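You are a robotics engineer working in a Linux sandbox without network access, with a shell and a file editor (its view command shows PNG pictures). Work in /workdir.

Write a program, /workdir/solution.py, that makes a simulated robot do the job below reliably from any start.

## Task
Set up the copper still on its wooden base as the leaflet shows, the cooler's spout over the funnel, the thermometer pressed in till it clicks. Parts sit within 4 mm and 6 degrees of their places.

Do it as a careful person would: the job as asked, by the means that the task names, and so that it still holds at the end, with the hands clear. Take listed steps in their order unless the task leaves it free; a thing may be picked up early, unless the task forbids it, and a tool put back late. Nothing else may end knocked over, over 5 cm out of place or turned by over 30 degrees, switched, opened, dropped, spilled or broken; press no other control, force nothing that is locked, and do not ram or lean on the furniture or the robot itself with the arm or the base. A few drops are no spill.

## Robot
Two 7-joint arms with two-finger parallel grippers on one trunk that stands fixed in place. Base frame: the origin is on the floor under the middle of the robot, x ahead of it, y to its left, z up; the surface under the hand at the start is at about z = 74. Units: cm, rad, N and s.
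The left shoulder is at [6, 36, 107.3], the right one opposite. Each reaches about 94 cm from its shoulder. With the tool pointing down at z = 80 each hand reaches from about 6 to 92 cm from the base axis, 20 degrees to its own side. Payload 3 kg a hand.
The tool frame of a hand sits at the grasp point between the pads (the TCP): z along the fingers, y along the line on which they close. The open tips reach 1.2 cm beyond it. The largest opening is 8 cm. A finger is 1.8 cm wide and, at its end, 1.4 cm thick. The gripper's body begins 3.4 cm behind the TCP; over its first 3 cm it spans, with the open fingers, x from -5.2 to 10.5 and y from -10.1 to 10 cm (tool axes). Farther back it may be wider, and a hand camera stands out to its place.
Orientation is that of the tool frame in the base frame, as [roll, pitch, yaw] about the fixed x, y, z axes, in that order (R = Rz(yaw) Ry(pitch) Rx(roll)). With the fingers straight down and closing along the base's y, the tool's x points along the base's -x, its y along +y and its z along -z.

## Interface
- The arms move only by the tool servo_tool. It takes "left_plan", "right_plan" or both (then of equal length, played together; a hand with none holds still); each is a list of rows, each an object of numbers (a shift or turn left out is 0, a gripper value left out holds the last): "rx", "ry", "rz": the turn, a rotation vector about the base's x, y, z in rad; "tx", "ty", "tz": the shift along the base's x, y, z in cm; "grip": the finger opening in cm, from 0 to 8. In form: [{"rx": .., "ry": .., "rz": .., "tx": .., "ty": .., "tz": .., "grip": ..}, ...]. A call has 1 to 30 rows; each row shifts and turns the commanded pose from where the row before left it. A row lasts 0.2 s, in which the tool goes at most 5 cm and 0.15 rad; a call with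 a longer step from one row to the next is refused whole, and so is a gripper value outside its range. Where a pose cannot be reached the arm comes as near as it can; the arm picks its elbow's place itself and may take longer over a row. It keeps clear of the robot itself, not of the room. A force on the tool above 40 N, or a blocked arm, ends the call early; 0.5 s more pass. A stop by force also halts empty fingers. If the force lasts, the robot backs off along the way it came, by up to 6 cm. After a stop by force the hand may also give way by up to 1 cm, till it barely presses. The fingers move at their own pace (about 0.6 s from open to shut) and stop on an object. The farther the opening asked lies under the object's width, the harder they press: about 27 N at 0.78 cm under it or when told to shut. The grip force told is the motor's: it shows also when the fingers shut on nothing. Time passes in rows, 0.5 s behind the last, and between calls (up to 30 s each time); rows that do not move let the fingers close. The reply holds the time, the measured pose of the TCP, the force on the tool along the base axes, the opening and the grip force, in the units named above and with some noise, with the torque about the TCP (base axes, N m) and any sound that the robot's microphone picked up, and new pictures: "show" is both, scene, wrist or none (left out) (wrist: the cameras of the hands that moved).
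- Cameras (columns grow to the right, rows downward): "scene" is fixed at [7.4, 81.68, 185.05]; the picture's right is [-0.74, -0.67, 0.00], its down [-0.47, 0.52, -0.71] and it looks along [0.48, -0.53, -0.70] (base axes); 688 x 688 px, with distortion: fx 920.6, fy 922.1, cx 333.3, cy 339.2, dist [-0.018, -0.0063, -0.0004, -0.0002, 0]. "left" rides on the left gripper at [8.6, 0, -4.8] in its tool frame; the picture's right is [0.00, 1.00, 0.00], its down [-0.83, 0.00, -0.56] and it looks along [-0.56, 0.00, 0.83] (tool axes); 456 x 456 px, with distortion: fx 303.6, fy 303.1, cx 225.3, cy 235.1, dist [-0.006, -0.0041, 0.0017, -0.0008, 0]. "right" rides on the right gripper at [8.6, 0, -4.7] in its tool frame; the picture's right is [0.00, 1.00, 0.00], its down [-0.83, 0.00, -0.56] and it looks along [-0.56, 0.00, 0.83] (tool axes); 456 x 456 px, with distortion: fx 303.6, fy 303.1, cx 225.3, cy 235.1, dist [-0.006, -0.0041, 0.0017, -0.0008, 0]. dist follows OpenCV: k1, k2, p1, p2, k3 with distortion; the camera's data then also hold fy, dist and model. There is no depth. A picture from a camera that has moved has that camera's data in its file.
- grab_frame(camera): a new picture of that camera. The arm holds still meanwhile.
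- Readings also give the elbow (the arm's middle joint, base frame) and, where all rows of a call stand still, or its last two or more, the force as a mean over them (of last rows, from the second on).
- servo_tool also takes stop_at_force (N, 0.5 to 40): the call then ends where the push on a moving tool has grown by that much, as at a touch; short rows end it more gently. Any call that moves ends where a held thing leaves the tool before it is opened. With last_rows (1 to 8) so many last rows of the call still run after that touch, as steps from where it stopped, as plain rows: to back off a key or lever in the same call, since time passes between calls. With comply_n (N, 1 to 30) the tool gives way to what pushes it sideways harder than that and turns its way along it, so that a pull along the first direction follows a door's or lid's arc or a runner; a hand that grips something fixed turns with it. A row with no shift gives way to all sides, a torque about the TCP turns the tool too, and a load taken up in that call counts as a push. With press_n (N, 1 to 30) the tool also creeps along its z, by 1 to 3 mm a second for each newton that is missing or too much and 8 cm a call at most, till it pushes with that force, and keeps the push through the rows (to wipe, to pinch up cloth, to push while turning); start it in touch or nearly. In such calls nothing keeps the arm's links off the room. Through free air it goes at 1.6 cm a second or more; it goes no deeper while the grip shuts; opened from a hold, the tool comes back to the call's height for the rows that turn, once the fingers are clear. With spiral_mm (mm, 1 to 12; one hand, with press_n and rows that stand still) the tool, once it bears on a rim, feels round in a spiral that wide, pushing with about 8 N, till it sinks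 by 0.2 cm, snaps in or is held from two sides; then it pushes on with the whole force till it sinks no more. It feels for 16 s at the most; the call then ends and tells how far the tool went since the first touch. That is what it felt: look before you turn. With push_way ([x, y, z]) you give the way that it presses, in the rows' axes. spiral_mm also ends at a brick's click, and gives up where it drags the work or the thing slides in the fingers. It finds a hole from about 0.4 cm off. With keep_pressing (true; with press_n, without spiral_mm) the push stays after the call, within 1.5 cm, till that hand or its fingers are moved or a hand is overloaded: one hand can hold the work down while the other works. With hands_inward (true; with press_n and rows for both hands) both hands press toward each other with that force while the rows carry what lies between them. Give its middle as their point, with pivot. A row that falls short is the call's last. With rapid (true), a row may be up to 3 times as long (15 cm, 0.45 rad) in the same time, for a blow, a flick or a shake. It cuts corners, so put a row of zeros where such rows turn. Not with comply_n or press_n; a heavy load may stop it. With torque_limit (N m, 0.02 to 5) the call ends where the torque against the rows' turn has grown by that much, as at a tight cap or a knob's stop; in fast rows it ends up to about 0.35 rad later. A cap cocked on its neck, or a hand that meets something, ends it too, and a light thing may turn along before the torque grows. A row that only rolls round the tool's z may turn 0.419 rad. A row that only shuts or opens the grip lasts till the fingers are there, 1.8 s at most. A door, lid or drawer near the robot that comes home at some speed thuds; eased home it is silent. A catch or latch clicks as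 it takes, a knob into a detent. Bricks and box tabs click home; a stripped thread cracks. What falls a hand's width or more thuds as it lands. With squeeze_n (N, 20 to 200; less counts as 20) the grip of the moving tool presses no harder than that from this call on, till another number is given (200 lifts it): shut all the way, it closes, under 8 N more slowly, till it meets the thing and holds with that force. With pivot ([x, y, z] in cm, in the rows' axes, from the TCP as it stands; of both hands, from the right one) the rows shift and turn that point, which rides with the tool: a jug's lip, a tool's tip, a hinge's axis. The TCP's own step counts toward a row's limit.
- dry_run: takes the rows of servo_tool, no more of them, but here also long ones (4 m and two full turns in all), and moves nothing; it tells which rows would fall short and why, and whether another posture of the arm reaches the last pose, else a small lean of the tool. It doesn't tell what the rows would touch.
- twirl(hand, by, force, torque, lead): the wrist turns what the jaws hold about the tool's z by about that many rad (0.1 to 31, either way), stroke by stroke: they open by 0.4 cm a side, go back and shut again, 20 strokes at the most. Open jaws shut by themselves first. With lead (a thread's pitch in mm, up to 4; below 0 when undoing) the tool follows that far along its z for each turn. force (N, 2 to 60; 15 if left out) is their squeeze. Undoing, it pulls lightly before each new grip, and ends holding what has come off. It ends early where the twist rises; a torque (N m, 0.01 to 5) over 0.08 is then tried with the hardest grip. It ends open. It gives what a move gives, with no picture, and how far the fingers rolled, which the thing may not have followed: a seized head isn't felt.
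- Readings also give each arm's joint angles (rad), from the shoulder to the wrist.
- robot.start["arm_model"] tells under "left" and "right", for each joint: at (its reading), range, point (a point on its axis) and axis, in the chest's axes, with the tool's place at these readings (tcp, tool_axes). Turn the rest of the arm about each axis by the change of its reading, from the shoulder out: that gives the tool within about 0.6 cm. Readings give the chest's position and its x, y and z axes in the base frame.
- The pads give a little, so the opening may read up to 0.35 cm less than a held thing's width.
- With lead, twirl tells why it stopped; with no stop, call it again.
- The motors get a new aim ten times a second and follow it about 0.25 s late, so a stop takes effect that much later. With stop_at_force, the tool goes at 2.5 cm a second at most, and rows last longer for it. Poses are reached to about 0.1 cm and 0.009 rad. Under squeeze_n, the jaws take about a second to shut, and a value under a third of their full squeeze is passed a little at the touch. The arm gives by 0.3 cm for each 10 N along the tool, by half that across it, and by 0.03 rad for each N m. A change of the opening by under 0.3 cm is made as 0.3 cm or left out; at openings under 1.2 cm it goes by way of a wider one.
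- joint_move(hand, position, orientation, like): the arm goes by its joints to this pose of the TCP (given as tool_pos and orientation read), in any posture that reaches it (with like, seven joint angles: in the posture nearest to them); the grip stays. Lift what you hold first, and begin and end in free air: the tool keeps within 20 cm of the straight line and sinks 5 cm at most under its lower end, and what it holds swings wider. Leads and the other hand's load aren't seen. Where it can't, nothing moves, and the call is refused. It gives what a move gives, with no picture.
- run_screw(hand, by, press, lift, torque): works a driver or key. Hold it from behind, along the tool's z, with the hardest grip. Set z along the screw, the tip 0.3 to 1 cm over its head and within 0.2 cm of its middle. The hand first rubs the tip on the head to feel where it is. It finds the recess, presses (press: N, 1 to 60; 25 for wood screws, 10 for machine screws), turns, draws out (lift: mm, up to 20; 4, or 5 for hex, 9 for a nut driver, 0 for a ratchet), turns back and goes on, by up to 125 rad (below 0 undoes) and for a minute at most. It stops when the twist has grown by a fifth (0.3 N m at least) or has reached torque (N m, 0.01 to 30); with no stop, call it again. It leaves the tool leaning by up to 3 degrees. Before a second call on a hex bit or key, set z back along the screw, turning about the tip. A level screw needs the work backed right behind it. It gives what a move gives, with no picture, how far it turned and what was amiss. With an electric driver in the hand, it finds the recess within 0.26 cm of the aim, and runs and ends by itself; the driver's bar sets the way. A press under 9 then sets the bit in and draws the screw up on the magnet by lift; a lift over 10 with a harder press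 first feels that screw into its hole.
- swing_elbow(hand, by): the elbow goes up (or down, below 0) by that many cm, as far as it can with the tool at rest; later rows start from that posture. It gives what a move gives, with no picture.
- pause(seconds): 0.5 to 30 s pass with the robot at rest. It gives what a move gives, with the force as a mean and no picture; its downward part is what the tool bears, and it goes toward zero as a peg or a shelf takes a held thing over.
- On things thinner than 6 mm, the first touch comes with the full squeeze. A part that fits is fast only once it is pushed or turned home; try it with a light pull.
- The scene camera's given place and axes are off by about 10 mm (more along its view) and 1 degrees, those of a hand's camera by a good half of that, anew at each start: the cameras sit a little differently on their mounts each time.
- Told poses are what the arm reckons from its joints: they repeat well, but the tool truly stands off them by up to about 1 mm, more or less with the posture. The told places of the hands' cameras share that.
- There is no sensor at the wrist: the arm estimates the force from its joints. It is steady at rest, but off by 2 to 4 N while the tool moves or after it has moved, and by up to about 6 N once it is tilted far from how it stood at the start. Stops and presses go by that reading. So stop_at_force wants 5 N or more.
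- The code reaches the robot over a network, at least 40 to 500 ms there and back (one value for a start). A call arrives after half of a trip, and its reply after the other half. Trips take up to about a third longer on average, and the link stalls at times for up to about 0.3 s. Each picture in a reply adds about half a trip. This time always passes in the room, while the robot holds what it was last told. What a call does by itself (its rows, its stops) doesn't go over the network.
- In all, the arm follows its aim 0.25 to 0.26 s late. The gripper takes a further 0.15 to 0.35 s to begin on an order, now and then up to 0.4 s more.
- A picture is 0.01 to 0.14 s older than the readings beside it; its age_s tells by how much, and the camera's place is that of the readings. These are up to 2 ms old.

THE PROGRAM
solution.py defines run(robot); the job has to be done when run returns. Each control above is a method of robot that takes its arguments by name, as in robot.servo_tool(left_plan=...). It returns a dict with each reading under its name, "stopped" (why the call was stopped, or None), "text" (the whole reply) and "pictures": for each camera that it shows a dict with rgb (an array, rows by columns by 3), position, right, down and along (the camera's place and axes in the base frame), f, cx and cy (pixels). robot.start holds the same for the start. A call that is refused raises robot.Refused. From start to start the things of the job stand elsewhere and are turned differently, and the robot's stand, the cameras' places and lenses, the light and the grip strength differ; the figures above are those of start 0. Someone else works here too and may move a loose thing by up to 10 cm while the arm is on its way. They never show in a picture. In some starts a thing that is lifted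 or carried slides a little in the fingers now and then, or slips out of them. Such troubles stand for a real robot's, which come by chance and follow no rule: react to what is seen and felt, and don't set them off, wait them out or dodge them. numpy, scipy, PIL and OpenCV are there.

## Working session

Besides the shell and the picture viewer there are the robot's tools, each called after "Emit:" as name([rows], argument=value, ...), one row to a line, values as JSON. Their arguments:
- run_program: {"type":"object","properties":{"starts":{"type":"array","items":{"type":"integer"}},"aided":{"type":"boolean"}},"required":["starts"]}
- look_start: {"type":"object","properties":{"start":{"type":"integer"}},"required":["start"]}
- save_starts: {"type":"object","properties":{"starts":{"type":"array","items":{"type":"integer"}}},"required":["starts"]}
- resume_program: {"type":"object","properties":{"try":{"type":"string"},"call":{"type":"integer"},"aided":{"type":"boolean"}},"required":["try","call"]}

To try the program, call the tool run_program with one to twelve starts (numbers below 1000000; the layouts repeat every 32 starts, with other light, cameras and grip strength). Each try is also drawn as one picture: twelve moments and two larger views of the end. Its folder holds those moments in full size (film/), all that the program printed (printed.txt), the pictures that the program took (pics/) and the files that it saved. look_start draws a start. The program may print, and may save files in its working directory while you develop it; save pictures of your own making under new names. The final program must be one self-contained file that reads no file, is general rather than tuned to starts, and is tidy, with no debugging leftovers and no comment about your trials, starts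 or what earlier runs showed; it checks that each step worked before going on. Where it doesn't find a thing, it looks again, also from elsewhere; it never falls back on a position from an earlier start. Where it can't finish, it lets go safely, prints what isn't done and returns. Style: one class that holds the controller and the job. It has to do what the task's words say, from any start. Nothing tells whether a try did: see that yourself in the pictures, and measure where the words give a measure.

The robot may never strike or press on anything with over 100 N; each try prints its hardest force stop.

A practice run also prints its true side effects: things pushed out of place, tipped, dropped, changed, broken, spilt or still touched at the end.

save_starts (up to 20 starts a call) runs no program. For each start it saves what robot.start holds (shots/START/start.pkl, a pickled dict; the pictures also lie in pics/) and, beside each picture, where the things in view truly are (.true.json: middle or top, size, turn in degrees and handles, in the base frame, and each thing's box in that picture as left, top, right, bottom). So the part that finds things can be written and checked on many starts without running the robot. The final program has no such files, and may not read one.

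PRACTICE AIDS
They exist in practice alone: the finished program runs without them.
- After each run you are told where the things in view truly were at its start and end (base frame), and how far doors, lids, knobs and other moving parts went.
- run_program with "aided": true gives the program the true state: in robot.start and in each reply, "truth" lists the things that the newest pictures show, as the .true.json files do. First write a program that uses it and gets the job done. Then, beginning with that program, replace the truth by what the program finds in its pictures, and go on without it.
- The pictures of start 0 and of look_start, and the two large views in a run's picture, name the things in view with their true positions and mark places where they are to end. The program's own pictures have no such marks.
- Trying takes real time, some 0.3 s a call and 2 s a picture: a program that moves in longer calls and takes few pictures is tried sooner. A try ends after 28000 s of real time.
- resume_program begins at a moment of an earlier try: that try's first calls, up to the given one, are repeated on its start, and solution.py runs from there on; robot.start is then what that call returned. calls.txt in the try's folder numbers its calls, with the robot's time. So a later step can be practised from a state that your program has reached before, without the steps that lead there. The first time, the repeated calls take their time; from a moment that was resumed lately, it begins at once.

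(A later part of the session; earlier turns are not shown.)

```bash
cd /workdir/dev && cat src/50_survey.py src/60_work.py src/90_run.py x_full.py devwrap.py build.sh
```

```text
    # ------------------------------------------------------------ getting to know the table

    def bearing(self, hand, point):
        way = np.asarray(point)[:2] - SHOULDERS[hand][:2]
        return np.arctan2(way[1], way[0])

    def overview(self, hand, x, y, yaw=0.0):
        self.travel(hand, self.viewpoint(hand, np.array([x, y, self.table]), 42, yaw, 0), grip=8)
        return self.look(hand)

    def calibrate(self, hand, first):
        """Finds how the camera sits on its hand from several views of the base; returns those views."""
        views, seen, base = [first], [], self.at["base"]
        middle = apply(base, (0, 1, 3))
        for yaw, tilt in ((-0.6, 0.0), (0.1, 0.45), (0.75, 0.05), (0.0, -0.3)):
            yaw = self.bearing(hand, middle) + yaw * np.sign(SHOULDERS[hand][1])
            self.travel(hand, self.viewpoint(hand, middle, 30, yaw, tilt))
            views.append(self.look(hand))
        for view in views:
            self.at["base"], span = base, np.arange(-3, 3.1, 0.3)
            self.scan([view], ["base"], base, span, span, np.arange(-1.8, 1.9, 0.6), 0, 0, (-0.03, 0, 0.03))
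            self.fit([view], {"base": (base, (1, 1, 1, 0.02, 0.02, 0.05))}, reaches=(5, 3, 2))
            if self.evidence([view], "base").edges > 0.45:
                points = self.trace(view, "base", spacing=40).points
                seen.append((view, points, project(view, apply(self.from_camera(view) @ self.at["base"], points))))

        def unpack(x):
            return pose(x[:3], x[3:6]), pose((*x[6:8], 0)) @ base @ spin(x[8])

        def errors(x):
            mount, T = unpack(x)
            return np.concatenate([(project(view, apply(inverse(view.told @ mount) @ T, points)) - pixels).ravel()
                                   for view, points, pixels in seen] + [x[:3], 50 * x[3:6]])

        self.at["base"] = base
        if len(seen) < 4:
            return []
        self.mount[hand], self.at["base"] = unpack(least_squares(errors, np.zeros(9), loss="soft_l1").x)
        views = [view for view, _, _ in seen]
        self.fit(views, {"base": self.standing("base")}, reaches=(3, 2, 1.5, 1.5), mount=0.3)
        return views if min(self.evidence([view], "base").edges for view in views) > 0.4 else []

    def survey(self):
        """Calibrates both cameras and finds everything."""
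        close, wide = {}, []
        for hand in OTHER:
            self.park(hand)
        for hand, y in (("right", -14), ("left", 22)):
            for shift in (0, 8, -8, 16):
                first = self.overview(hand, 74, y - shift * np.sign(y))
                known = "base" in self.at and not shift
                close[hand] = (known or self.search([first], "base")) and self.calibrate(hand, first)
                if close[hand]:
                    break
            else:
                raise GiveUp("the base isn't in sight")
            wide += [first, self.overview(hand, 76, y + 14 * np.sign(y))]
            close[hand].append(wide[-1])
            self.park(hand)
        for name in LOOSE:
            self.search(wide, name)
        for hand, views in close.items():
            self.fit(views, {name: self.standing(name, 0.2) for name in self.at}, reaches=(2, 1.5), mount=0.2)
        for name in LOOSE:
            if name not in self.at:
                self.hunt(name)
        far = max(apply(self.at[name], SHAPES[name].spots)[:, 0].max() for name in ("base", "cooler", "coil"))
        y, z = np.mgrid[-45:8:1.0, 0:28:1.0].reshape(2, -1)
        self.leaflet = np.c_[far + 2 + 0.4 * z, self.at["base"][1, 3] + y, self.table + z]

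    def hunt(self, name, hand=None):
        """Looks for a thing from ever new places, beginning with the hand's side of the table."""
        for hand in [hand, OTHER[hand]] if hand else OTHER:
            self.park(OTHER[hand])
            side, views = np.sign(SHOULDERS[hand][1]), []
            for x, y, yaw in ((72, 28, 0), (72, 8, -0.3), (76, 38, 0.4), (82, 20, -0.6), (62, 22, 0.5)):
                views.append(self.overview(hand, x, y * side, yaw * side))
                if len(views) > 1 and self.search(views[-3:], name):
                    return
        raise GiveUp(f"the {name} isn't in sight")

    # ------------------------------------------------------------ choosing a grip

    def seat(self, name):
        """Where a part is to sit, judged by what it rests on."""
        part = STEPS[name]
        if name == "pipe":
            start, end = apply(self.at["dome"], (0, 0, 8.6)), apply(self.at["coil"], (0, 0, 11.2))
            way = end - start
            return pose((start + end) / 2 - [0, 0, 3.2], (0, 0, np.arctan2(way[1], way[0])))
        return pose(apply(self.at[part.on], part.seat), (0, 0, heading(self.at["base"])))

    def strain(self, hand, tools, rise):
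        """What it costs the arm to take these tool poses and to go up from them; 100 and more if it can't."""
        cost = 0
        for height in (0, rise):
            stretch, roll, bend = posture(hand, raised(tools, height))
            cost = cost + (np.maximum(stretch - 66, 0) / 5) ** 2 + 0.4 * roll ** 2 + 20 * np.maximum(bend - 0.2, 0) ** 2
            cost = cost + 100 * ((stretch > FULL_STRETCH - 0.4) | (np.abs(roll) > 2) | (bend > 0.5))
        return cost / 2

    def crowding(self, name, T, tools):
        """What it costs to come so near other things with the fingers open round a part that stands at T."""
        fingers, others = finger_balls(min(STEPS[name].width + GAPE, 8)), self.obstacles(but=[name])
        own = cKDTree(apply(T, SHAPES[name].spots))
        cost = 0
        for poses, balls, obstacles, margin in (
                (tools, HAND_BALLS, own, 1.0), (tools, HAND_BALLS, others, 2.0), (tools, fingers, others, 1.0),
                (raised(tools, 3.5), np.r_[HAND_BALLS, fingers], others, 2.0)):
            gap = self.clearance(poses, balls, obstacles)
            cost = cost + 3 * np.maximum(margin - gap, 0) ** 2 + 100 * (gap < 0.1 * margin)
        return cost

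    def plan(self, name):
        """The hand, its pose in the part's frame, and the part's turn on its seat that suit both ends best."""
        part, plans = STEPS[name], []
        grips, awkward = grips_for(name)
        count = grips.shape[1]
        ends = self.at[name], self.seat(name)
        tools = [T @ grips.reshape(-1, 4, 4) for T in ends]
        crowded = [self.crowding(name, T, poses) for T, poses in zip(ends, tools)]
        shifts = np.arange(0, count, count // part.folds if part.folds else 1)
        onward = (np.arange(count)[:, None] + shifts) % count
        for hand in OTHER:
            take, leave = ((self.strain(hand, poses, rise) + near).reshape(-1, count)
                           for poses, near, rise in zip(tools, crowded, (5, part.depth + 2)))
            cost = (awkward[:, None] + take)[..., None] + leave[:, onward] + 1.5 * (hand != part.hand)
            kind, turn, shift = np.unravel_index(cost.argmin(), cost.shape)
            plans.append(Record(hand=hand, cost=cost.min(), grip=grips[kind, turn],
                                turn=2 * np.pi * shifts[shift] / count))
        best = min(plans, key=lambda plan: plan.cost)
        if best.cost > 50:
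            raise GiveUp(f"there is no way to grip the {name}")
        return best

    # ------------------------------------------------------------ taking a part and setting it down

    def confirm(self, view, name, span):
        """Fits a standing thing anew; tells whether the view bears it out."""
        self.snap_to([view], [name], span, pitch=0.15, turn=0.06 * (name in ("pipe", "cooler", "base")))
        return self.evidence([view], name).edges > 0.45

    def holding(self):
        return abs(self.opening(self.held.hand) - STEPS[self.held.name].width) < 0.25

    def feel_grip(self, also=()):
        """Measures how the held part sits in the fingers, and where the things near it are."""
        held = self.held
        view = self.look(held.hand)
        frame = view.tool @ pose(apply(held.grip, held.spot))
        self.scan([view], [held.name], frame, np.arange(-0.6, 0.61, 0.15), 0, np.arange(-0.45, 1.3, 0.15),
                  0, np.arange(-0.2, 0.21, 0.025), 0)
        freedom = {name: self.standing(name, 0.15) for name in also}
        freedom[held.name] = frame, (0.2, 0.05, 0.1, 0.02, 0.04, 0.02)
        self.fit([view], freedom)
        held.grip = inverse(view.tool) @ self.at[held.name]
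        return self.holding() and self.evidence([view], held.name).edges > 0.35

    def pick(self, name):
        """Takes the part up; tells whether it is in the hand."""
        part, plan = STEPS[name], self.plan(name)
        hand, thought = plan.hand, self.at[name]
        self.park(OTHER[hand])
        self.travel(hand, self.reachable(hand, raised(thought @ plan.grip @ pose((0, 0, -5)), 4)), grip=8)
        if not self.confirm(self.look(hand), name, span=2.4):
            self.at[name] = thought
            return False
        if np.linalg.norm(self.at[name][:3, 3] - thought[:3, 3]) > 0.8:
            return False
        goal = self.at[name] @ plan.grip
        if not (self.move(hand, raised(goal, 3.5), grip=min(part.width + GAPE, 8))
                and self.move(hand, goal, stride=1.0, stop_at_force=8)
                and self.confirm(self.look(hand), name, span=0.3)):
            self.withdraw(hand)
            return False
        self.move(hand, self.at[name] @ plan.grip)
        self.set_grip(hand, 0)
        tool, spot = self.tool(hand), plan.grip[:3, 3]
        grip = inverse(tool) @ self.at[name]
        self.held = Record(name=name, hand=hand, turn=plan.turn, spot=spot,
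                           grip=pose((0, -apply(grip, spot)[1], 0)) @ grip)
        if self.holding() and self.move(hand, raised(tool, 3), stride=1.0) and self.feel_grip():
            return True
        if self.holding():
            self.move(hand, tool, stride=0.3, stop_at_force=6)
        self.release()
        return False

    def over_seat(self, height, offset=(0, 0)):
        """The tool pose that holds the part this high over its seat."""
        held = self.held
        return pose((*offset, height)) @ self.seat(held.name) @ spin(held.turn) @ inverse(held.grip)

    def height_over_seat(self, name):
        return self.at[name][2, 3] - self.seat(name)[2, 3]

    def put(self, name):
        """Lowers the held part into its seat and lets go; tells whether it felt seated."""
        part, hand = STEPS[name], self.held.hand
        self.travel(hand, self.over_seat(part.depth + 2))
        seated = False
        for offset in ((0, 0), (0, 0), (0.15, 0), (-0.15, 0), (0, 0.15), (0, -0.15)):
            for gap in (1.0, 0.5):
                if self.holding():
                    self.feel_grip(also=SUPPORTS[name])
                    self.move(hand, self.over_seat(part.depth + gap, offset))
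            if not self.holding():
                break
            self.move(hand, self.over_seat(-0.4, offset), stride=0.2, stop_at_force=6)
            if name == "thermometer":
                seated = self.height_over_seat(name) < part.depth - 0.4 and self.press_home(hand)
            else:
                seated = self.height_over_seat(name) < 0.3
            if seated:
                break
            self.move(hand, raised(self.tool(hand), part.depth + 1.2 - self.height_over_seat(name)), stride=1.0)
        self.release()
        return seated

    def press_home(self, hand):
        """Pushes straight down, a little more each time, till the catch is heard; then eases off."""
        before, start, clicked, pushed = self.now[hand + "_force"][2], self.tool(hand), False, 0.0
        while not clicked and pushed < 4.5 and self.now[hand + "_force"][2] - before < 28:
            ran = self.servo(hand, [{"tz": -0.12}] * 2 + [{}])
            clicked, pushed = any(sound in self.now["text"] for sound in ("snap", "click")), pushed + 0.24
            if not ran:
                break
        self.servo(hand, [{"tz": (pushed - start[2, 3] + self.tool(hand)[2, 3]) / 2}] * 2 + [{}])
        return clicked

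    def release(self):
        hand, name = self.held.hand, self.held.name
        self.set_grip(hand, min(STEPS[name].width + GAPE, 8))
        self.held = None
        self.at[name] = pose(self.at[name][:3, 3], (0, 0, heading(self.at[name])))
        self.withdraw(hand)

    def withdraw(self, hand):
        clear = raised(self.tool(hand), 3.5)
        self.move(hand, self.reachable(hand, clear), self.reachable(hand, clear @ pose((0, 0, -5))), stride=2.0)
        self.set_grip(hand, 8)

    def sits(self, name, hand):
        """Whether the picture shows the part on its seat."""
        view = self.look(hand)
        self.at[name] = pose(self.seat(name)[:3, 3], (0, 0, heading(self.at[name])))
        return self.confirm(view, name, span=0.15)

    # ------------------------------------------------------------ the job

    def refresh(self, name):
        """Looks over the part's surroundings, and finds again whatever has been moved there."""
        hand, (x, y) = STEPS[name].hand, self.at[name][:2, 3]
        self.park(OTHER[hand])
        view = self.overview(hand, np.clip(x, 68, 80), np.clip(y, -28, 34))
        for thing in LOOSE:
            if thing not in self.done:
                proof = self.evidence([view], thing)
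                if proof.count > 40 and proof.edges < 0.35 and not self.search([view], thing):
                    self.hunt(thing, hand)

    def do_step(self, name):
        for _ in range(5):
            self.refresh(name)
            if self.pick(name):
                hand = self.held.hand
                if self.put(name) and self.sits(name, hand):
                    self.done.append(name)
                    return
                self.hunt(name, hand)
        raise GiveUp(f"the {name} doesn't go into its place")

    def run(self):
        try:
            self.survey()
            for name in STEPS:
                self.do_step(name)
        except GiveUp as reason:
            print(f"Not finished: {reason}. Not in place:", ", ".join(n for n in STEPS if n not in self.done))
        for hand in OTHER:
            self.park(hand)

def run(robot):
    StillBuilder(robot).run()
def fmt(T): return '%s y%.1f l%.1f'%(T[:3,3]-[0,0,74],np.degrees(heading(T)),np.degrees(lean(T)))
import builtins
_log=open('dev.txt','w')
def say(*a): builtins.print(*a,file=_log,flush=True)
print=say
class Dev(StillBuilder):
    notes=[]; events=[]
    def err(s,name):
        for t in s.robot.truth or []:
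            if _NAMES.get(t['name'])==name and name in s.at:
                c=apply(s.at[name],(0,-2.35*(name=='cooler'),t['size'][2]/2 if t['tilt']==0 else SHAPES[name].middle[2])); return 'TRUE d%s tilt%s'%(c-t['centre'],t['tilt'])
        return ''
    def look(s,hand):
        v=super().look(hand); v.call=len(s.robot.calls); s.note([v]); s.last=v; return v
    def note(s,views):
        for v in views: s.notes.append((v.call,dict(s.at),dict(s.mount),s.held and s.held.name))
    def plan(s,name):
        p=super().plan(name); print('==',name,p.hand,'cost %.1f'%p.cost,'call',len(s.robot.calls),'q',np.array(s.now[p.hand+'_joint angles'])[[0,2]]); return p
    def search(s,views,name):
        r=super().search(views,name); s.note(views); print('  search',name,len(views),'%.2f'%s.score,fmt(s.at[name]) if r else 'NOT FOUND',s.err(name))
        if s.done or not r: s.events.append('search:%s:%s'%(name,r))
        return r
    def confirm(s,view,name,span):
        a=s.at[name]; r=super().confirm(view,name,span); e=s.evidence([view],name); s.note([view])
        print('  confirm',view.call,name,fmt(s.at[name]),'d',s.at[name][:3,3]-a[:3,3],'e%.2f c%.2f n%d'%(e.edges,e.colour,e.count),s.err(name),'' if r else 'NO')
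        if not r: s.events.append('unconfirmed:'+name)
        return r
    def feel_grip(s,*a_,**k):
        n=s.held.name; a=dict(s.at); r=super().feel_grip(*a_,**k); e=s.evidence([s.last],n); s.note([s.last])
        print('  feel',s.last.call,'w%.2f'%s.opening(s.held.hand),'d',s.at[n][:3,3]-a[n][:3,3],np.degrees(difference(a[n],s.at[n])[1]),'e%.2f n%d'%(e.edges,e.count),*['%s %s e%.2f'%(m,s.at[m][:2,3]-a[m][:2,3],s.evidence([s.last],m).edges) for m in k.get('also',())],s.err(n),'' if r else 'NO')
        return r
    def move(s,hand,*g,**k):
        r=super().move(hand,*g,**k)
        if s.held and k.get('stop_at_force'):
            n=s.held.name; print('  contact',s.at[n][:3,3]-s.seat(n)[:3,3],'w%.2f'%s.opening(hand))
            if abs(s.height_over_seat(n))>.3 and n!='thermometer': s.events.append('jam:'+n)
        return r
def run(robot):
    spy=Spy(robot); b=Dev(spy); t=_tm.process_time()
    try: b.run()
    finally:
        print('cpu',round(_tm.process_time()-t))
        for h in OTHER: print(h,b.mount[h][:3,3],np.degrees(difference(np.eye(4),b.mount[h])[1]))
        spy.dump(mount=b.mount,at=b.at,notes=b.notes)
        builtins.print('done',len(b.done),' '.join(b.events),[ (i+1,c[2]['heard']) for i,c in enumerate(spy.calls) if 'heard' in c[2]])


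import pickle as _pk, time as _tm
np.set_printoptions(suppress=True, precision=2, linewidth=200)
_NAMES={'still base':'base','spirit burner':'burner','stove ring':'stove','copper pot':'pot','rosemary sieve':'sieve','copper dome':'dome','small flask':'flask','small funnel':'funnel','copper cooler':'cooler','copper coil':'coil','swan neck pipe':'pipe','thermometer':'thermometer','pipe holder':'holder','drilled block':'block'}
class Spy:
    """records calls"""
    def __init__(s, robot): s._r=robot; s.start=robot.start; s.calls=[]; s.Refused=robot.Refused; s.truth=robot.start.get('truth')
    def __getattr__(s, name):
        f=getattr(s._r,name)
        def call(**kw):
            r=f(**kw); s.calls.append((name,kw,r)); s.truth=r.get('truth',s.truth)
            if r.get('stopped'): print('   [call %d] STOP'%len(s.calls),r['stopped'][:110].replace('the force on the tool changed by as much as was asked','touch').split(';')[0])
            extra=[k for k in r if not k.startswith(('left_','right_','chest','left joints','right joints')) and k not in('stopped','text','time_s','pictures','truth','taken','stops so far') and not k.startswith('stopped')]
            if extra: print('   [call %d]'%len(s.calls),{k:r[k] for k in extra})
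            return r
        return call
    def dump(s, **extra):
        st={k:v for k,v in s.start.items()}
        _pk.dump(dict(start=st,calls=s.calls,**extra),open('log.pkl','wb'))
#!/bin/bash
cd /workdir/dev
cat src/*.py > still.py
if [ -n "$1" ]; then cat still.py devwrap.py $1 > ../solution.py; else cp still.py ../solution.py; fi
```

```bash
cd /workdir && ls runs; ls runs/011_start0; cat runs/011_start0/dev.txt | cut -c1-190
```

```text
002_start1
004_start0
005_start3
006_start3
007_start14
007_start15
007_start25
007_start28
007_start3
007_start9
008_start3
009_start3
010_start3
011_start0
011_start1
011_start2
011_start4
011_start5
011_start6
calls.txt
dev.txt
film
film.png
log.pkl
pics
printed.txt
solution.py
  search base 1 0.55 [78.79  3.59  0.  ] y-88.7 l0.0 TRUE d[-0.11  0.19  0.05] tilt0
  search pot 4 0.83 [92.35 30.65 -0.  ] y-0.0 l0.0 TRUE d[ 0.05 -0.05 -0.  ] tilt0
  search cooler 4 0.79 [ 84.24 -19.98   0.  ] y-90.6 l0.0 TRUE d[ 0.29 -0.06  0.05] tilt0
  search stove 4 0.64 [73.05 30.47 -0.  ] y36.0 l0.0 TRUE d[ 0.05 -0.03 -0.  ] tilt0
  search holder 4 0.84 [ 66.95 -29.6   -0.  ] y-87.1 l0.0 TRUE d[ 0.05 -0.1  -0.  ] tilt0
  search block 4 0.83 [60.02 -4.73  0.  ] y-55.4 l0.0 
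  search dome 4 0.81 [74.48 45.78 -0.  ] y-0.0 l0.0 TRUE d[ 0.08 -0.02 -0.  ] tilt0
  search coil 4 0.73 [ 81.97 -31.43   0.  ] y-136.9 l0.0 TRUE d[ 0.07 -0.13  0.  ] tilt0
  search burner 4 0.81 [63.13 26.34 -0.  ] y-0.0 l0.0 TRUE d[ 0.03 -0.06  0.05] tilt0
  search sieve 4 0.86 [58.2 35.8  0. ] y-0.0 l0.0 TRUE d[ 0.  -0.1  0. ] tilt0
  search flask 4 0.77 [61.86 17.53 -0.  ] y0.0 l0.0 TRUE d[ 0.06 -0.07  0.05] tilt0
== burner left cost 1.4 call 30 q [0.19 0.01]
  confirm 32 burner [63.15 26.45  0.  ] y-0.0 l0.0 d [0.02 0.05 0.  ] e0.90 c0.58 n153 TRUE d[0.05 0.05 0.05] tilt0 
  confirm 35 burner [63.2  26.49  0.  ] y-0.0 l0.0 d [0.05 0.04 0.  ] e0.55 c0.73 n216 TRUE d[0.1  0.09 0.05] tilt0 
  feel 39 w4.67 d [-0.02 -0.09  0.01] [-2.05  1.36  0.04] e0.66 n198 TRUE d[0.03 0.04 0.01] tilt0 
  feel 41 w4.67 d [ 0.05  0.02 -0.28] [0.27 0.   0.06] e0.72 n205 base [-0.02  0.02] e0.86 TRUE d[ 0.11 -0.09 -0.09] tilt2 
  feel 43 w4.67 d [ 0.11 -0.01 -0.  ] [-0.08 -0.15 -0.06] e0.74 n206 base [ 0.01 -0.03] e0.77 TRUE d[ 0.14 -0.14  0.01] tilt2 
   [call 45] STOP stopped in row 7 (left hand): touch
  contact [0.03 0.03 0.07] w4.67
  confirm 49 burner [81.8  10.89  2.  ] y-77.9 l0.0 d [ 0.13 -0.01  0.  ] e0.82 c0.43 n129 TRUE d[ 0.1  -0.11  0.05] tilt0 
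== stove left cost 0.2 call 51 q [-0.31  0.41]
  confirm 53 stove [73.11 30.45 -0.  ] y36.0 l0.0 d [ 0.04 -0.07  0.  ] e0.67 c0.80 n820 TRUE d[ 0.11 -0.05 -0.  ] tilt0 
  confirm 56 stove [73.08 30.45  0.  ] y36.0 l0.0 d [-0.02  0.01  0.  ] e0.68 c0.76 n708 TRUE d[ 0.08 -0.05  0.  ] tilt0 
  feel 60 w0.38 d [ 0.03 -0.14 -0.02] [-0.81  0.29 -0.78] e0.70 n733 TRUE d[ 0.09 -0.09  0.01] tilt1 
  feel 62 w0.38 d [ 0.04 -0.01 -0.03] [-0.13  0.02  0.15] e0.70 n730 base [-0.02  0.05] e0.93 TRUE d[0.07 0.   0.  ] tilt0 
  feel 64 w0.38 d [ 0.11 -0.02  0.01] [-0.15 -0.1  -0.09] e0.71 n739 base [ 0.03 -0.04] e0.91 TRUE d[ 0.09 -0.08  0.04] tilt0 
   [call 66] STOP stopped in row 9 (left hand): touch
  contact [ 0.   -0.04  0.04] w0.38
  confirm 70 stove [81.8  10.87  2.  ] y32.1 l0.0 d [ 0.11 -0.04 -0.  ] e0.75 c0.27 n794 TRUE d[ 0.1  -0.03  0.  ] tilt0 
== pot left cost 1.2 call 72 q [-0.17  0.28]
  confirm 74 pot [92.64 30.61 -0.  ] y0.0 l0.0 d [ 0.22 -0.01 -0.  ] e0.59 c0.65 n312 TRUE d[ 0.34 -0.09 -0.  ] tilt0 
  confirm 77 pot [92.33 30.6  -0.  ] y0.0 l0.0 d [-0.31 -0.01 -0.  ] e0.51 c0.72 n338 TRUE d[ 0.03 -0.1  -0.  ] tilt0 
  feel 81 w4.98 d [-0.05 -0.04  0.01] [-0.13 -0.    0.39] e0.62 n328 TRUE d[-0.07 -0.04 -0.06] tilt0 
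  feel 83 w4.98 d [-0.06  0.04 -0.22] [ 1.61  4.1  -0.62] e0.52 n344 stove [ 0.03 -0.03] e0.82 TRUE d[ 0.13 -0.11 -0.18] tilt0 
  feel 85 w4.98 d [ 0.5  -0.15  0.33] [-1.86 -5.52 -0.15] e0.55 n329 stove [ 0.   -0.03] e0.60 TRUE d[ 0.02 -0.1   0.05] tilt4 
   [call 87] STOP stopped in row 10 (left hand): touch
  contact [-0.    0.04  0.13] w4.98
  confirm 91 pot [82.05 10.83  7.2 ] y-17.9 l0.0 d [0.22 0.01 0.  ] e0.49 c0.64 n318 TRUE d[ 0.15 -0.07  0.  ] tilt0 
== sieve left cost 0.4 call 93 q [-0.22  0.25]
  confirm 95 sieve [58.25 35.83 -0.  ] y-0.0 l0.0 d [ 0.03 -0.04 -0.  ] e0.83 c0.73 n214 TRUE d[ 0.05 -0.07 -0.  ] tilt0 
  confirm 98 sieve [58.23 35.82 -0.  ] y-0.0 l0.0 d [-0.03 -0.    0.  ] e0.82 c0.70 n305 TRUE d[ 0.03 -0.08 -0.  ] tilt0 
  feel 102 w1.10 d [ 0.08 -0.01  0.04] [ 0.13 -0.82  0.09] e0.83 n247 TRUE d[ 0.01 -0.    0.05] tilt0 
  feel 104 w1.10 d [0.08 0.01 0.01] [ 0.09 -0.08 -0.14] e0.84 n245 pot [-0.01  0.01] e0.50 TRUE d[ 0.07 -0.09  0.09] tilt1 
  feel 106 w1.10 d [ 0.07 -0.01 -0.02] [ 0.02 -0.11 -0.09] e0.83 n247 pot [0.01 0.01] e0.52 TRUE d[-0.   -0.    0.09] tilt1 
   [call 108] STOP stopped in row 26 (left hand): touch
  contact [-0.02 -0.02  0.21] w1.10
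  confirm 112 sieve [81.97 10.85 12.9 ] y-8.2 l0.0 d [-0.09  0.01  0.  ] e0.86 c0.54 n190 TRUE d[ 0.07 -0.05 -0.1 ] tilt0 
== dome left cost 0.3 call 114 q [-0.24  0.27]
  confirm 116 dome [74.5 45.7 -0. ] y-0.0 l0.0 d [-0.04 -0.14  0.  ] e0.91 c0.68 n204 TRUE d[ 0.1 -0.1 -0. ] tilt0 
  confirm 119 dome [74.44 45.74  0.  ] y0.0 l0.0 d [-0.05  0.04  0.  ] e0.77 c0.72 n321 TRUE d[ 0.04 -0.06  0.  ] tilt0 
  feel 123 w2.20 d [ 0.01 -0.03  0.08] [-0.03 -0.48 -0.06] e0.72 n262 TRUE d[-0.03 -0.05  0.03] tilt0 
  feel 125 w2.17 d [ 0.04 -0.    0.03] [0.13 0.35 0.01] e0.68 n259 pot [-0.02 -0.05] e0.47 TRUE d[0.03 0.01 0.13] tilt1 
  feel 127 w2.17 d [ 0.08 -0.01 -0.  ] [-0.02 -0.01  0.01] e0.68 n259 pot [-0.06  0.02] e0.59 TRUE d[ 0.01 -0.02  0.08] tilt1 
   [call 129] STOP stopped in row 12 (left hand): touch
  contact [-0.06  0.02  0.09] w2.17
  confirm 133 dome [82.06 10.8  16.1 ] y-28.2 l0.0 d [ 0.08 -0.01  0.  ] e0.78 c0.69 n204 TRUE d[ 0.06 -0.1   0.  ] tilt0 
== flask left cost 0.8 call 135 q [0.   0.37]
  confirm 137 flask [62.03 17.49  0.  ] y0.0 l0.0 d [ 0.21 -0.11 -0.  ] e0.99 c0.72 n121 TRUE d[ 0.23 -0.11  0.05] tilt0 
  confirm 140 flask [62.   17.53  0.  ] y0.0 l0.0 d [-0.03  0.04  0.  ] e0.89 c0.78 n147 TRUE d[ 0.2  -0.07  0.05] tilt0 
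  feel 144 w2.05 d [-0.14  0.05  0.11] [0.32 0.18 0.08] e0.90 n168 TRUE d[ 0.2  -0.1   0.11] tilt0 
  feel 146 w2.05 d [ 0.1   0.   -0.04] [ 0.6   0.7  -0.02] e0.81 n124 base [-0.04  0.01] e0.67 TRUE d[ 0.16 -0.1   0.02] tilt0 
  feel 148 w2.05 d [0.1  0.   0.03] [ 0.29 -0.43 -0.06] e0.80 n127 base [ 0.03 -0.01] e0.47 TRUE d[ 0.07 -0.07  0.01] tilt1 
   [call 150] STOP stopped in row 9 (left hand): touch
  contact [-0.03 -0.09  0.11] w2.05
  confirm 154 flask [73.87 -4.41  2.  ] y1.6 l0.0 d [ 0.2  -0.06  0.  ] e0.96 c0.65 n122 TRUE d[ 0.17 -0.11  0.05] tilt0 
== funnel right cost 0.9 call 157 q [0.33 0.23]
  confirm 159 funnel [61.56 -7.03  1.9 ] y-56.0 l0.0 d [ 0.07 -0.02  0.  ] e0.91 c0.54 n193 TRUE d[ 0.06 -0.13  0.05] tilt0 
  confirm 162 funnel [61.81 -7.17  1.9 ] y-56.0 l0.0 d [ 0.25 -0.14  0.  ] e0.48 c0.60 n307 TRUE d[ 0.31 -0.27  0.05] tilt0 
  feel 166 w3.72 d [-0.31  0.21  0.08] [1.13 1.63 0.03] e0.59 n347 TRUE d[ 0.11 -0.1   0.01] tilt0 
  feel 168 w3.72 d [-0.16 -0.05  0.1 ] [ 0.58 -1.5   0.  ] e0.61 n360 flask [-0.01 -0.  ] e0.97 TRUE d[-0.07 -0.15  0.17] tilt2 
  feel 170 w3.72 d [-0.07 -0.02 -0.  ] [-0.11  0.07  0.05] e0.61 n359 flask [-0.02 -0.01] e0.96 TRUE d[-0.1  -0.15  0.11] tilt1 
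   [call 172] STOP stopped in row 8 (right hand): touch
  contact [ 0.02 -0.01  0.31] w3.72
  feel 174 w3.72 d [-0.07 -0.02 -0.  ] [-0.07  0.13 -0.05] e0.62 n361 flask [0.05 0.04] e0.98 TRUE d[-0.17 -0.22  0.13] tilt1 
  feel 176 w3.72 d [-0.07 -0.09 -0.02] [-1.08  0.56 -0.1 ] e0.62 n354 flask [-0. -0.] e0.98 TRUE d[-0.1  -0.24  0.18] tilt0 
   [call 178] STOP stopped in row 10 (right hand): touch
  contact [ 0.02 -0.04  0.22] w3.72
  confirm 182 funnel [73.81 -4.34  5.55] y1.9 l0.0 d [-0.08  0.04  0.  ] e0.94 c0.54 n204 TRUE d[ 0.11 -0.14 -0.  ] tilt0 
== cooler right cost 0.4 call 184 q [-0.03  0.31]
  confirm 186 cooler [ 84.05 -19.99   0.  ] y-91.0 l0.0 d [-0.12  0.12  0.  ] e0.79 c0.24 n387 TRUE d[ 0.1  -0.05  0.05] tilt0 
  confirm 189 cooler [ 84.14 -19.97   0.  ] y-90.3 l0.0 d [0.09 0.02 0.  ] e0.64 c0.58 n355 TRUE d[ 0.19 -0.06  0.05] tilt0 
  feel 193 w0.38 d [0.11 0.17 0.01] [0.88 0.22 2.76] e0.77 n359 TRUE d[ 0.11 -0.16  0.07] tilt1 
  feel 195 w0.38 d [ 0.01 -0.01 -0.03] [-0.29  0.1  -0.02] e0.84 n359 base [-0.03 -0.05] e0.73 TRUE d[ 0.16 -0.09  0.07] tilt0 
  feel 197 w0.38 d [-0.05 -0.02 -0.03] [ 0.16 -0.1   0.12] e0.82 n359 base [-0.01 -0.01] e0.77 TRUE d[ 0.18 -0.14  0.09] tilt0 
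   [call 199] STOP stopped in row 11 (right hand): touch
  contact [-0.02  0.    0.05] w0.38
  confirm 203 cooler [82.16 -4.13  9.5 ] y-87.6 l0.0 d [-0.04 -0.01  0.  ] e0.82 c0.31 n348 TRUE d[ 0.11 -0.13  0.05] tilt0 
== coil right cost 0.5 call 205 q [-0.07  0.22]
  confirm 207 coil [ 81.99 -31.42   0.  ] y-133.3 l0.0 d [-0.01  0.01  0.  ] e0.69 c0.65 n709 TRUE d[ 0.09 -0.12  0.  ] tilt0 
  confirm 210 coil [ 82.03 -31.4   -0.  ] y-133.0 l0.0 d [ 0.04  0.01 -0.  ] e0.75 c0.67 n1021 TRUE d[ 0.13 -0.1  -0.  ] tilt0 
  feel 214 w2.24 d [-0.05 -0.03 -0.06] [ 0.13  0.34 -0.03] e0.74 n994 TRUE d[ 0.11 -0.08 -0.13] tilt0 
  feel 216 w2.24 d [-0.08 -0.11  0.03] [-1.03  1.44  0.02] e0.58 n975 cooler [-0.04  0.  ] e0.89 TRUE d[ 0.22 -0.03 -0.04] tilt0 
  feel 218 w2.24 d [-0.1  -0.02 -0.04] [ 0.55 -1.24 -0.37] e0.66 n1001 cooler [-0.01  0.01] e0.90 TRUE d[ 0.03 -0.13 -0.06] tilt2 
   [call 221] STOP stopped in row 16 (right hand): touch
  contact [-0.01  0.02  0.04] w2.24
  confirm 225 coil [82.14 -4.08  9.9 ] y-118.2 l0.0 d [0.03 0.04 0.  ] e0.53 c0.28 n380 TRUE d[ 0.04 -0.08  0.  ] tilt0 
== pipe right cost 2.3 call 227 q [-0.02  0.19]
  confirm 229 pipe [ 66.91 -29.57   1.6 ] y-87.2 l0.0 d [-0.05  0.07  0.  ] e0.82 c0.70 n209 TRUE d[ 0.01 -0.07 -0.  ] tilt0 
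  confirm 232 pipe [ 66.92 -29.61   1.6 ] y-87.3 l0.0 d [ 0.01 -0.05  0.  ] e0.80 c0.73 n273 TRUE d[ 0.02 -0.11  0.  ] tilt0 
  feel 236 w1.10 d [ 0.21 -0.51 -0.23] [ 0.01 -0.45 -0.85] e0.87 n215 TRUE d[ 0.19 -0.76 -0.29] tilt2 
  feel 238 w1.10 d [ 0.14 -0.21 -0.22] [-2.37 -0.06 -1.03] e0.67 n226 dome [-0.05  0.03] e0.71 coil [0.08 0.01] e0.40 TRUE d[ 0.33 -0.57 -0.49] tilt2 
  feel 240 w1.10 d [-0.01  0.32  0.27] [ 1.76 -1.01  0.64] e0.67 n216 dome [ 0.   -0.02] e0.73 coil [ 0.01 -0.02] e0.59 TRUE d[ 0.25 -0.31 -0.16] tilt3 
   [call 242] STOP stopped in row 7 (right hand): touch
  contact [0.05 0.04 1.12] w1.10
  feel 244 w1.10 d [-0.06  0.2   0.05] [0.18 0.4  0.04] e0.71 n231 dome [-0.03 -0.04] e0.65 coil [0.   0.04] e0.41 TRUE d[ 0.33  0.1  -0.04] tilt4 
  feel 246 w1.10 d [-0.03 -0.1  -0.06] [-0.58  0.38 -0.02] e0.71 n237 dome [0.03 0.03] e0.69 coil [-0.04  0.02] e0.50 TRUE d[ 0.35  0.15 -0.06] tilt4 
   [call 248] STOP stopped in row 6 (right hand): touch
  contact [0.06 0.06 1.36] w1.10
  feel 250 w1.10 d [-0.1  -0.05  0.12] [0.77 0.16 0.77] e0.62 n246 dome [ 0.   -0.01] e0.64 coil [-0.03 -0.01] e0.53 TRUE d[0.2  0.25 0.23] tilt3 
  feel 252 w1.10 d [ 0.04 -0.06 -0.11] [-1.63  0.23 -0.88] e0.62 n251 dome [0. 0.] e0.70 coil [-0.02 -0.01] e0.55 TRUE d[0.36 0.43 0.11] tilt3 
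   [call 254] STOP stopped in row 5 (right hand): touch
  contact [ 0.13 -0.    1.61] w1.10
  feel 256 w1.10 d [-0.2  -0.19  0.21] [1.41 0.47 1.1 ] e0.61 n258 dome [0.01 0.  ] e0.64 coil [0.01 0.  ] e0.62 TRUE d[0.14 0.37 0.35] tilt3 
  feel 258 w1.10 d [-0.16 -0.05 -0.01] [-0.32  1.03  0.42] e0.61 n259 dome [-0.02 -0.03] e0.64 coil [0.01 0.01] e0.51 TRUE d[0.12 0.51 0.44] tilt2 
   [call 260] STOP stopped in row 4 (right hand): touch
  contact [-0.19  0.1   1.92] w1.10
  feel 262 w1.10 d [ 0.06 -0.18 -0.24] [-3.42  0.47 -1.52] e0.50 n259 dome [0.01 0.02] e0.67 coil [-0.01  0.  ] e0.61 TRUE d[0.16 0.81 0.28] tilt1 
  feel 264 w1.10 d [-0.04  0.15  0.17] [ 1.2  -0.56  0.65] e0.46 n266 dome [-0. -0.] e0.65 coil [-0.02 -0.02] e0.64 TRUE d[0.11 0.99 0.51] tilt3 
   [call 266] STOP stopped in row 5 (right hand): touch
  contact [-0.02  0.17  1.97] w1.10
  feel 268 w1.10 d [-0.04 -0.32 -0.  ] [-0.96 -0.03 -0.4 ] e0.45 n270 dome [-0.01 -0.03] e0.58 coil [-0.01 -0.01] e0.67 TRUE d[0.1  0.98 0.62] tilt1 
  feel 270 w1.10 d [0.02 0.07 0.08] [ 1.14 -0.75  0.4 ] e0.44 n271 dome [-0. -0.] e0.66 coil [-0.01  0.01] e0.63 TRUE d[0.12 1.12 0.73] tilt2 
   [call 272] STOP stopped in row 6 (right hand): touch
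  contact [ 0.09 -0.23  1.74] w1.10
cpu 43
left [ 0.5  -0.36  0.25] [ 0.11 -0.18 -0.46]
right [0.01 0.29 1.43] [ 0.01 -0.29 -0.75]
```

```bash
cd /workdir && cat dev/show.py dev/replay.py; cat runs/011_start5/dev.txt | cut -c1-190 | sed -n 12,100p
```

```text
from replay import *
def noted(path):
    b,V,log=views_of(path); V={v.call:v for v in V}
    N={}
    for c,at,m,h in log['notes']: N[c]=(at,m,h)
    return b,V,N,log
if __name__=='__main__':
    b,V,N,log=noted(sys.argv[1]); cols=int(sys.argv[2]); ims=[]
    for item in eval(sys.argv[3]):
        if isinstance(item,int): item=(item,)
        c=item[0]; v=V[c]; b.at,b.mount=dict(N[c][0]),dict(N[c][1]); S=int(sys.argv[4]) if len(sys.argv)>4 else 456
        names=None if len(sys.argv)<6 else []
        if len(item)>1:
            p=455-project(v,apply(b.from_camera(v)@b.at[item[1]],(0,0,item[2]))); r=item[3]
            k=4; im=draw(b,v,names,scale=k); im=cv2.getRectSubPix(im,(2*r*k,2*r*k),tuple((p+.5)*k))
        else: im=draw(b,v,names,scale=2)
        im=cv2.resize(im,(S,S),interpolation=cv2.INTER_AREA); cv2.putText(im,f"{c} {v.hand} {N[c][2] or ''}",(5,18),0,0.55,(0,255,255),1); ims.append(im)
    sheet(ims,cols)
from still import *
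import pickle,json,sys,time,glob
np.set_printoptions(suppress=True,precision=2,linewidth=200)
NAMES={'still base':'base','spirit burner':'burner','stove ring':'stove','copper pot':'pot','rosemary sieve':'sieve','copper dome':'dome','small flask':'flask','small funnel':'funnel','copper cooler':'cooler','copper coil':'coil','swan neck pipe':'pipe','thermometer':'thermometer','pipe holder':'holder','drilled block':'block'}
def truth_poses(things):
    out={}
    for t in things:
        if t['name'] not in NAMES: continue
        n=NAMES[t['name']]; T=pose([*t['centre'][:2],t['foot_top_z'][0]],[0,0,np.radians(t['yaw'])])
        out[n]=T@pose([0,2.35,0]) if n=='cooler' else T
    return out
def start_truth(i):
    out={}
    for c in('left','right','scene'): out.update(truth_poses(json.load(open(f'/workdir/shots/{i%32}/pics/000_{c}.true.json'))['things']))
    return out
class Refused(Exception): pass
class Replay:
    Refused=Refused
        s.log=pickle.load(open(path+'/log.pkl','rb')); s.start=s.log['start']; s.k=0
    def __getattr__(s,name):
        def call(**kw):
            n,k,r=s.log['calls'][s.k]; assert n==name,(s.k,n,name); s.k+=1; return r
        return call
def views_of(path):
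    """builder with logged mounts + all views"""
    R=Replay(path); b=StillBuilder(R); V=[]
    for k,(n,kw,r) in enumerate(R.log['calls']):
        if n=='grab_frame':
            R.k=k; v=b.look(kw['camera']); v.call=k+1; V.append(v)
        else: b.now.update(r)
    if 'mount' in R.log: b.mount=dict(R.log['mount'])
    return b,V,R.log
def draw(b,v,names=None,scale=2,col=(0,255,0)):
    im=cv2.resize(v.rgb[...,::-1],None,fx=scale,fy=scale,interpolation=cv2.INTER_CUBIC)
    for n in (b.at if names is None else names):
        for p in b.trace(v,n,5).pixels: cv2.circle(im,tuple(np.int32(np.round((p+.5)*scale-.5))),1 if scale>1.5 else 0,col,-1)
    return im[::-1,::-1].copy()
def sheet(ims,cols,out='o.png'):
    ims=list(ims)
    while len(ims)%cols: ims.append(np.zeros_like(ims[0]))
    cv2.imwrite(out,np.vstack([np.hstack(ims[i:i+cols]) for i in range(0,len(ims),cols)]))
== burner left cost 0.8 call 30 q [0.15 0.06]
  confirm 32 burner [61.44 25.85  0.  ] y0.0 l0.0 d [ 0.09 -0.    0.  ] e0.93 c0.55 n150 TRUE d[ 0.14 -0.05  0.05] tilt0 
  confirm 35 burner [61.52 25.85  0.  ] y-0.0 l0.0 d [0.09 0.   0.  ] e0.57 c0.66 n235 TRUE d[ 0.22 -0.05  0.05] tilt0 
  feel 39 w4.65 d [ 0.02 -0.    0.02] [-0.04  1.08 -0.06] e0.70 n204 TRUE d[ 0.16 -0.02 -0.02] tilt0 
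  feel 41 w4.65 d [ 0.03 -0.03 -0.02] [-0.07  0.31  0.06] e0.74 n212 base [ 0.02 -0.  ] e0.94 TRUE d[ 0.13 -0.15 -0.02] tilt1 
  feel 43 w4.65 d [-0.04  0.03  0.19] [-1.02 -2.13  0.03] e0.67 n218 base [0.03 0.02] e0.89 TRUE d[ 0.01 -0.07  0.17] tilt1 
   [call 45] STOP stopped in row 4 (left hand): touch
  contact [ 0.01 -0.01  0.76] w4.65
  feel 47 w4.65 d [ 0.17 -0.06 -0.27] [1.09 2.05 0.17] e0.76 n215 base [-0.02 -0.03] e0.85 TRUE d[ 0.14 -0.13  0.02] tilt1 
  feel 49 w4.65 d [ 0.07 -0.06  0.01] [ 0.02 -0.1   0.07] e0.79 n206 base [0.   0.01] e0.83 TRUE d[ 0.15 -0.15  0.04] tilt1 
   [call 51] STOP stopped in row 9 (left hand): touch
  contact [ 0.05 -0.02  0.06] w4.65
  confirm 55 burner [80.43 11.13  2.  ] y-33.6 l0.0 d [ 0.04 -0.05  0.  ] e0.75 c0.48 n130 TRUE d[ 0.13 -0.07  0.05] tilt0 
== stove left cost 0.1 call 57 q [0.01 0.16]
  confirm 59 stove [74.69 26.99  0.  ] y49.9 l0.0 d [ 0.03 -0.01  0.  ] e0.65 c0.77 n798 TRUE d[ 0.09 -0.01  0.  ] tilt0 
  confirm 62 stove [74.64 26.97  0.  ] y49.9 l0.0 d [-0.04 -0.02  0.  ] e0.67 c0.75 n671 TRUE d[ 0.04 -0.03  0.  ] tilt0 
   [call 65] STOP stopped in row 4 (left hand): the held thing left the tool
  search stove 1 0.61 [74.81 27.02 -0.  ] y51.7 l0.0 TRUE d[ 0.11 -0.08 -0.  ] tilt0
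== stove left cost 0.1 call 70 q [0.02 0.14]
  confirm 72 stove [74.78 27.01  0.  ] y51.7 l0.0 d [-0.03 -0.01  0.  ] e0.64 c0.76 n791 TRUE d[ 0.08 -0.09  0.  ] tilt0 
  confirm 75 stove [74.77 27.02  0.  ] y51.8 l0.0 d [-0.01  0.01  0.  ] e0.67 c0.72 n671 TRUE d[ 0.07 -0.08  0.  ] tilt0 
  feel 79 w0.36 d [ 0.07 -0.18 -0.04] [-0.91 -0.02 -0.46] e0.69 n685 TRUE d[0.02 0.   0.09] tilt1 
  feel 81 w0.36 d [ 0.02 -0.02 -0.05] [0.   0.11 0.04] e0.69 n688 base [-0.03  0.06] e0.95 TRUE d[ 0.01 -0.09  0.07] tilt0 
  feel 83 w0.36 d [ 0.1  -0.03  0.01] [ 0.08 -0.06 -0.06] e0.68 n681 base [-0.01 -0.01] e0.92 TRUE d[ 0.08 -0.08  0.01] tilt0 
   [call 85] STOP stopped in row 9 (left hand): touch
  contact [ 0.11 -0.03  0.03] w0.36
  confirm 89 stove [80.52 11.16  2.  ] y36.2 l0.0 d [ 0.16 -0.06  0.  ] e0.73 c0.28 n762 TRUE d[ 0.02 -0.04 -0.  ] tilt0 
== pot left cost 0.9 call 91 q [-0.    0.08]
  confirm 93 pot [91.32 31.36 -0.  ] y-0.0 l0.0 d [ 0.22 -0.03 -0.  ] e0.57 c0.66 n299 TRUE d[ 0.22 -0.04 -0.  ] tilt0 
  confirm 96 pot [90.95 31.32 -0.  ] y-0.0 l0.0 d [-0.37 -0.04  0.  ] e0.48 c0.68 n341 TRUE d[-0.15 -0.08 -0.  ] tilt0 
  feel 100 w4.95 d [ 0.11 -0.02  0.09] [-0.1   0.47  0.08] e0.44 n326 TRUE d[ 0.06 -0.08  0.07] tilt0 
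  feel 102 w4.95 d [0.05 0.01 0.04] [ 0.14 -1.02 -0.13] e0.53 n320 stove [ 0.07 -0.01] e0.73 TRUE d[-0.09  0.01  0.12] tilt1 
  feel 104 w4.95 d [ 0.1  -0.05 -0.  ] [ 0.02  0.01 -0.15] e0.58 n320 stove [ 0.01 -0.01] e0.69 TRUE d[-0.11 -0.03  0.09] tilt0 
   [call 106] STOP stopped in row 6 (left hand): touch
  contact [-0.13  0.    0.85] w4.95
  feel 108 w4.95 d [ 0.04 -0.03 -0.  ] [ 0.04  0.47 -0.08] e0.58 n320 stove [-0.02  0.01] e0.70 TRUE d[-0.1  -0.06  0.09] tilt1 
  feel 110 w4.95 d [-0.04  0.01 -0.07] [ 0.8   2.57 -0.2 ] e0.47 n311 stove [ 0.01 -0.01] e0.71 TRUE d[-0.07 -0.08  0.02] tilt0 
   [call 112] STOP stopped in row 7 (left hand): touch
  contact [ 0.01 -0.12  0.79] w4.95
  feel 114 w4.95 d [ 0.24 -0.08  0.06] [-0.62 -2.32 -0.04] e0.52 n319 stove [ 0.01 -0.01] e0.68 TRUE d[-0.14 -0.02  0.06] tilt2 
  feel 116 w4.95 d [ 0.06 -0.02  0.  ] [ 0.08  0.15 -0.5 ] e0.53 n315 stove [0.   0.02] e0.73 TRUE d[-0.17 -0.    0.08] tilt0 
   [call 118] STOP stopped in row 6 (left hand): touch
  contact [0.21 0.01 1.07] w4.95
  feel 120 w4.95 d [ 0.06 -0.02 -0.01] [ 0.09  0.25 -0.19] e0.52 n315 stove [-0.02 -0.  ] e0.75 TRUE d[-0.17 -0.08  0.08] tilt0 
  feel 122 w4.95 d [ 0.21 -0.07 -0.01] [-0.13 -0.46 -0.03] e0.58 n312 stove [ 0.01 -0.  ] e0.62 TRUE d[-0.06 -0.09  0.09] tilt0 
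   [call 124] STOP stopped in row 6 (left hand): touch
  contact [-0.13  0.    0.81] w4.95
  feel 126 w4.95 d [ 0.08 -0.02 -0.01] [ 0.1   0.09 -0.28] e0.55 n316 stove [ 0.02 -0.01] e0.67 TRUE d[-0.13 -0.09  0.1 ] tilt0 
  feel 128 w4.95 d [ 0.09 -0.02 -0.05] [ 0.51  1.21 -0.21] e0.48 n310 stove [-0.01  0.03] e0.71 TRUE d[-0.1  -0.05  0.03] tilt0 
   [call 130] STOP stopped in row 6 (left hand): touch
  contact [0.04 0.1  0.95] w4.95
  feel 132 w4.95 d [ 0.2  -0.07  0.06] [-0.64 -1.75 -0.13] e0.54 n315 stove [ 0.   -0.02] e0.69 TRUE d[-0.1  -0.09  0.13] tilt1 
  feel 134 w4.95 d [ 0.05  0.   -0.03] [ 0.51  1.12 -0.39] e0.54 n311 stove [-0.02  0.01] e0.64 TRUE d[-0.09 -0.09  0.07] tilt1 
   [call 136] STOP stopped in row 6 (left hand): touch
  contact [-0.05 -0.09  0.91] w4.95
  search pot 2 0.27 NOT FOUND 
  search pot 3 0.26 NOT FOUND 
  search pot 3 0.24 NOT FOUND 
  search pot 3 0.18 NOT FOUND 
  search pot 2 0.34 NOT FOUND 
  search pot 3 0.34 NOT FOUND 
  search pot 3 0.27 NOT FOUND 
  search pot 3 0.18 NOT FOUND 
Not finished: the pot isn't in sight. Not in place: pot, sieve, dome, flask, funnel, cooler, coil, pipe, thermometer
cpu 39
left [-0.42  0.04 -0.3 ] [ 0.22  0.06 -0.53]
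right [-0.21 -0.01 -0.03] [-0.02  0.23  0.04]
```

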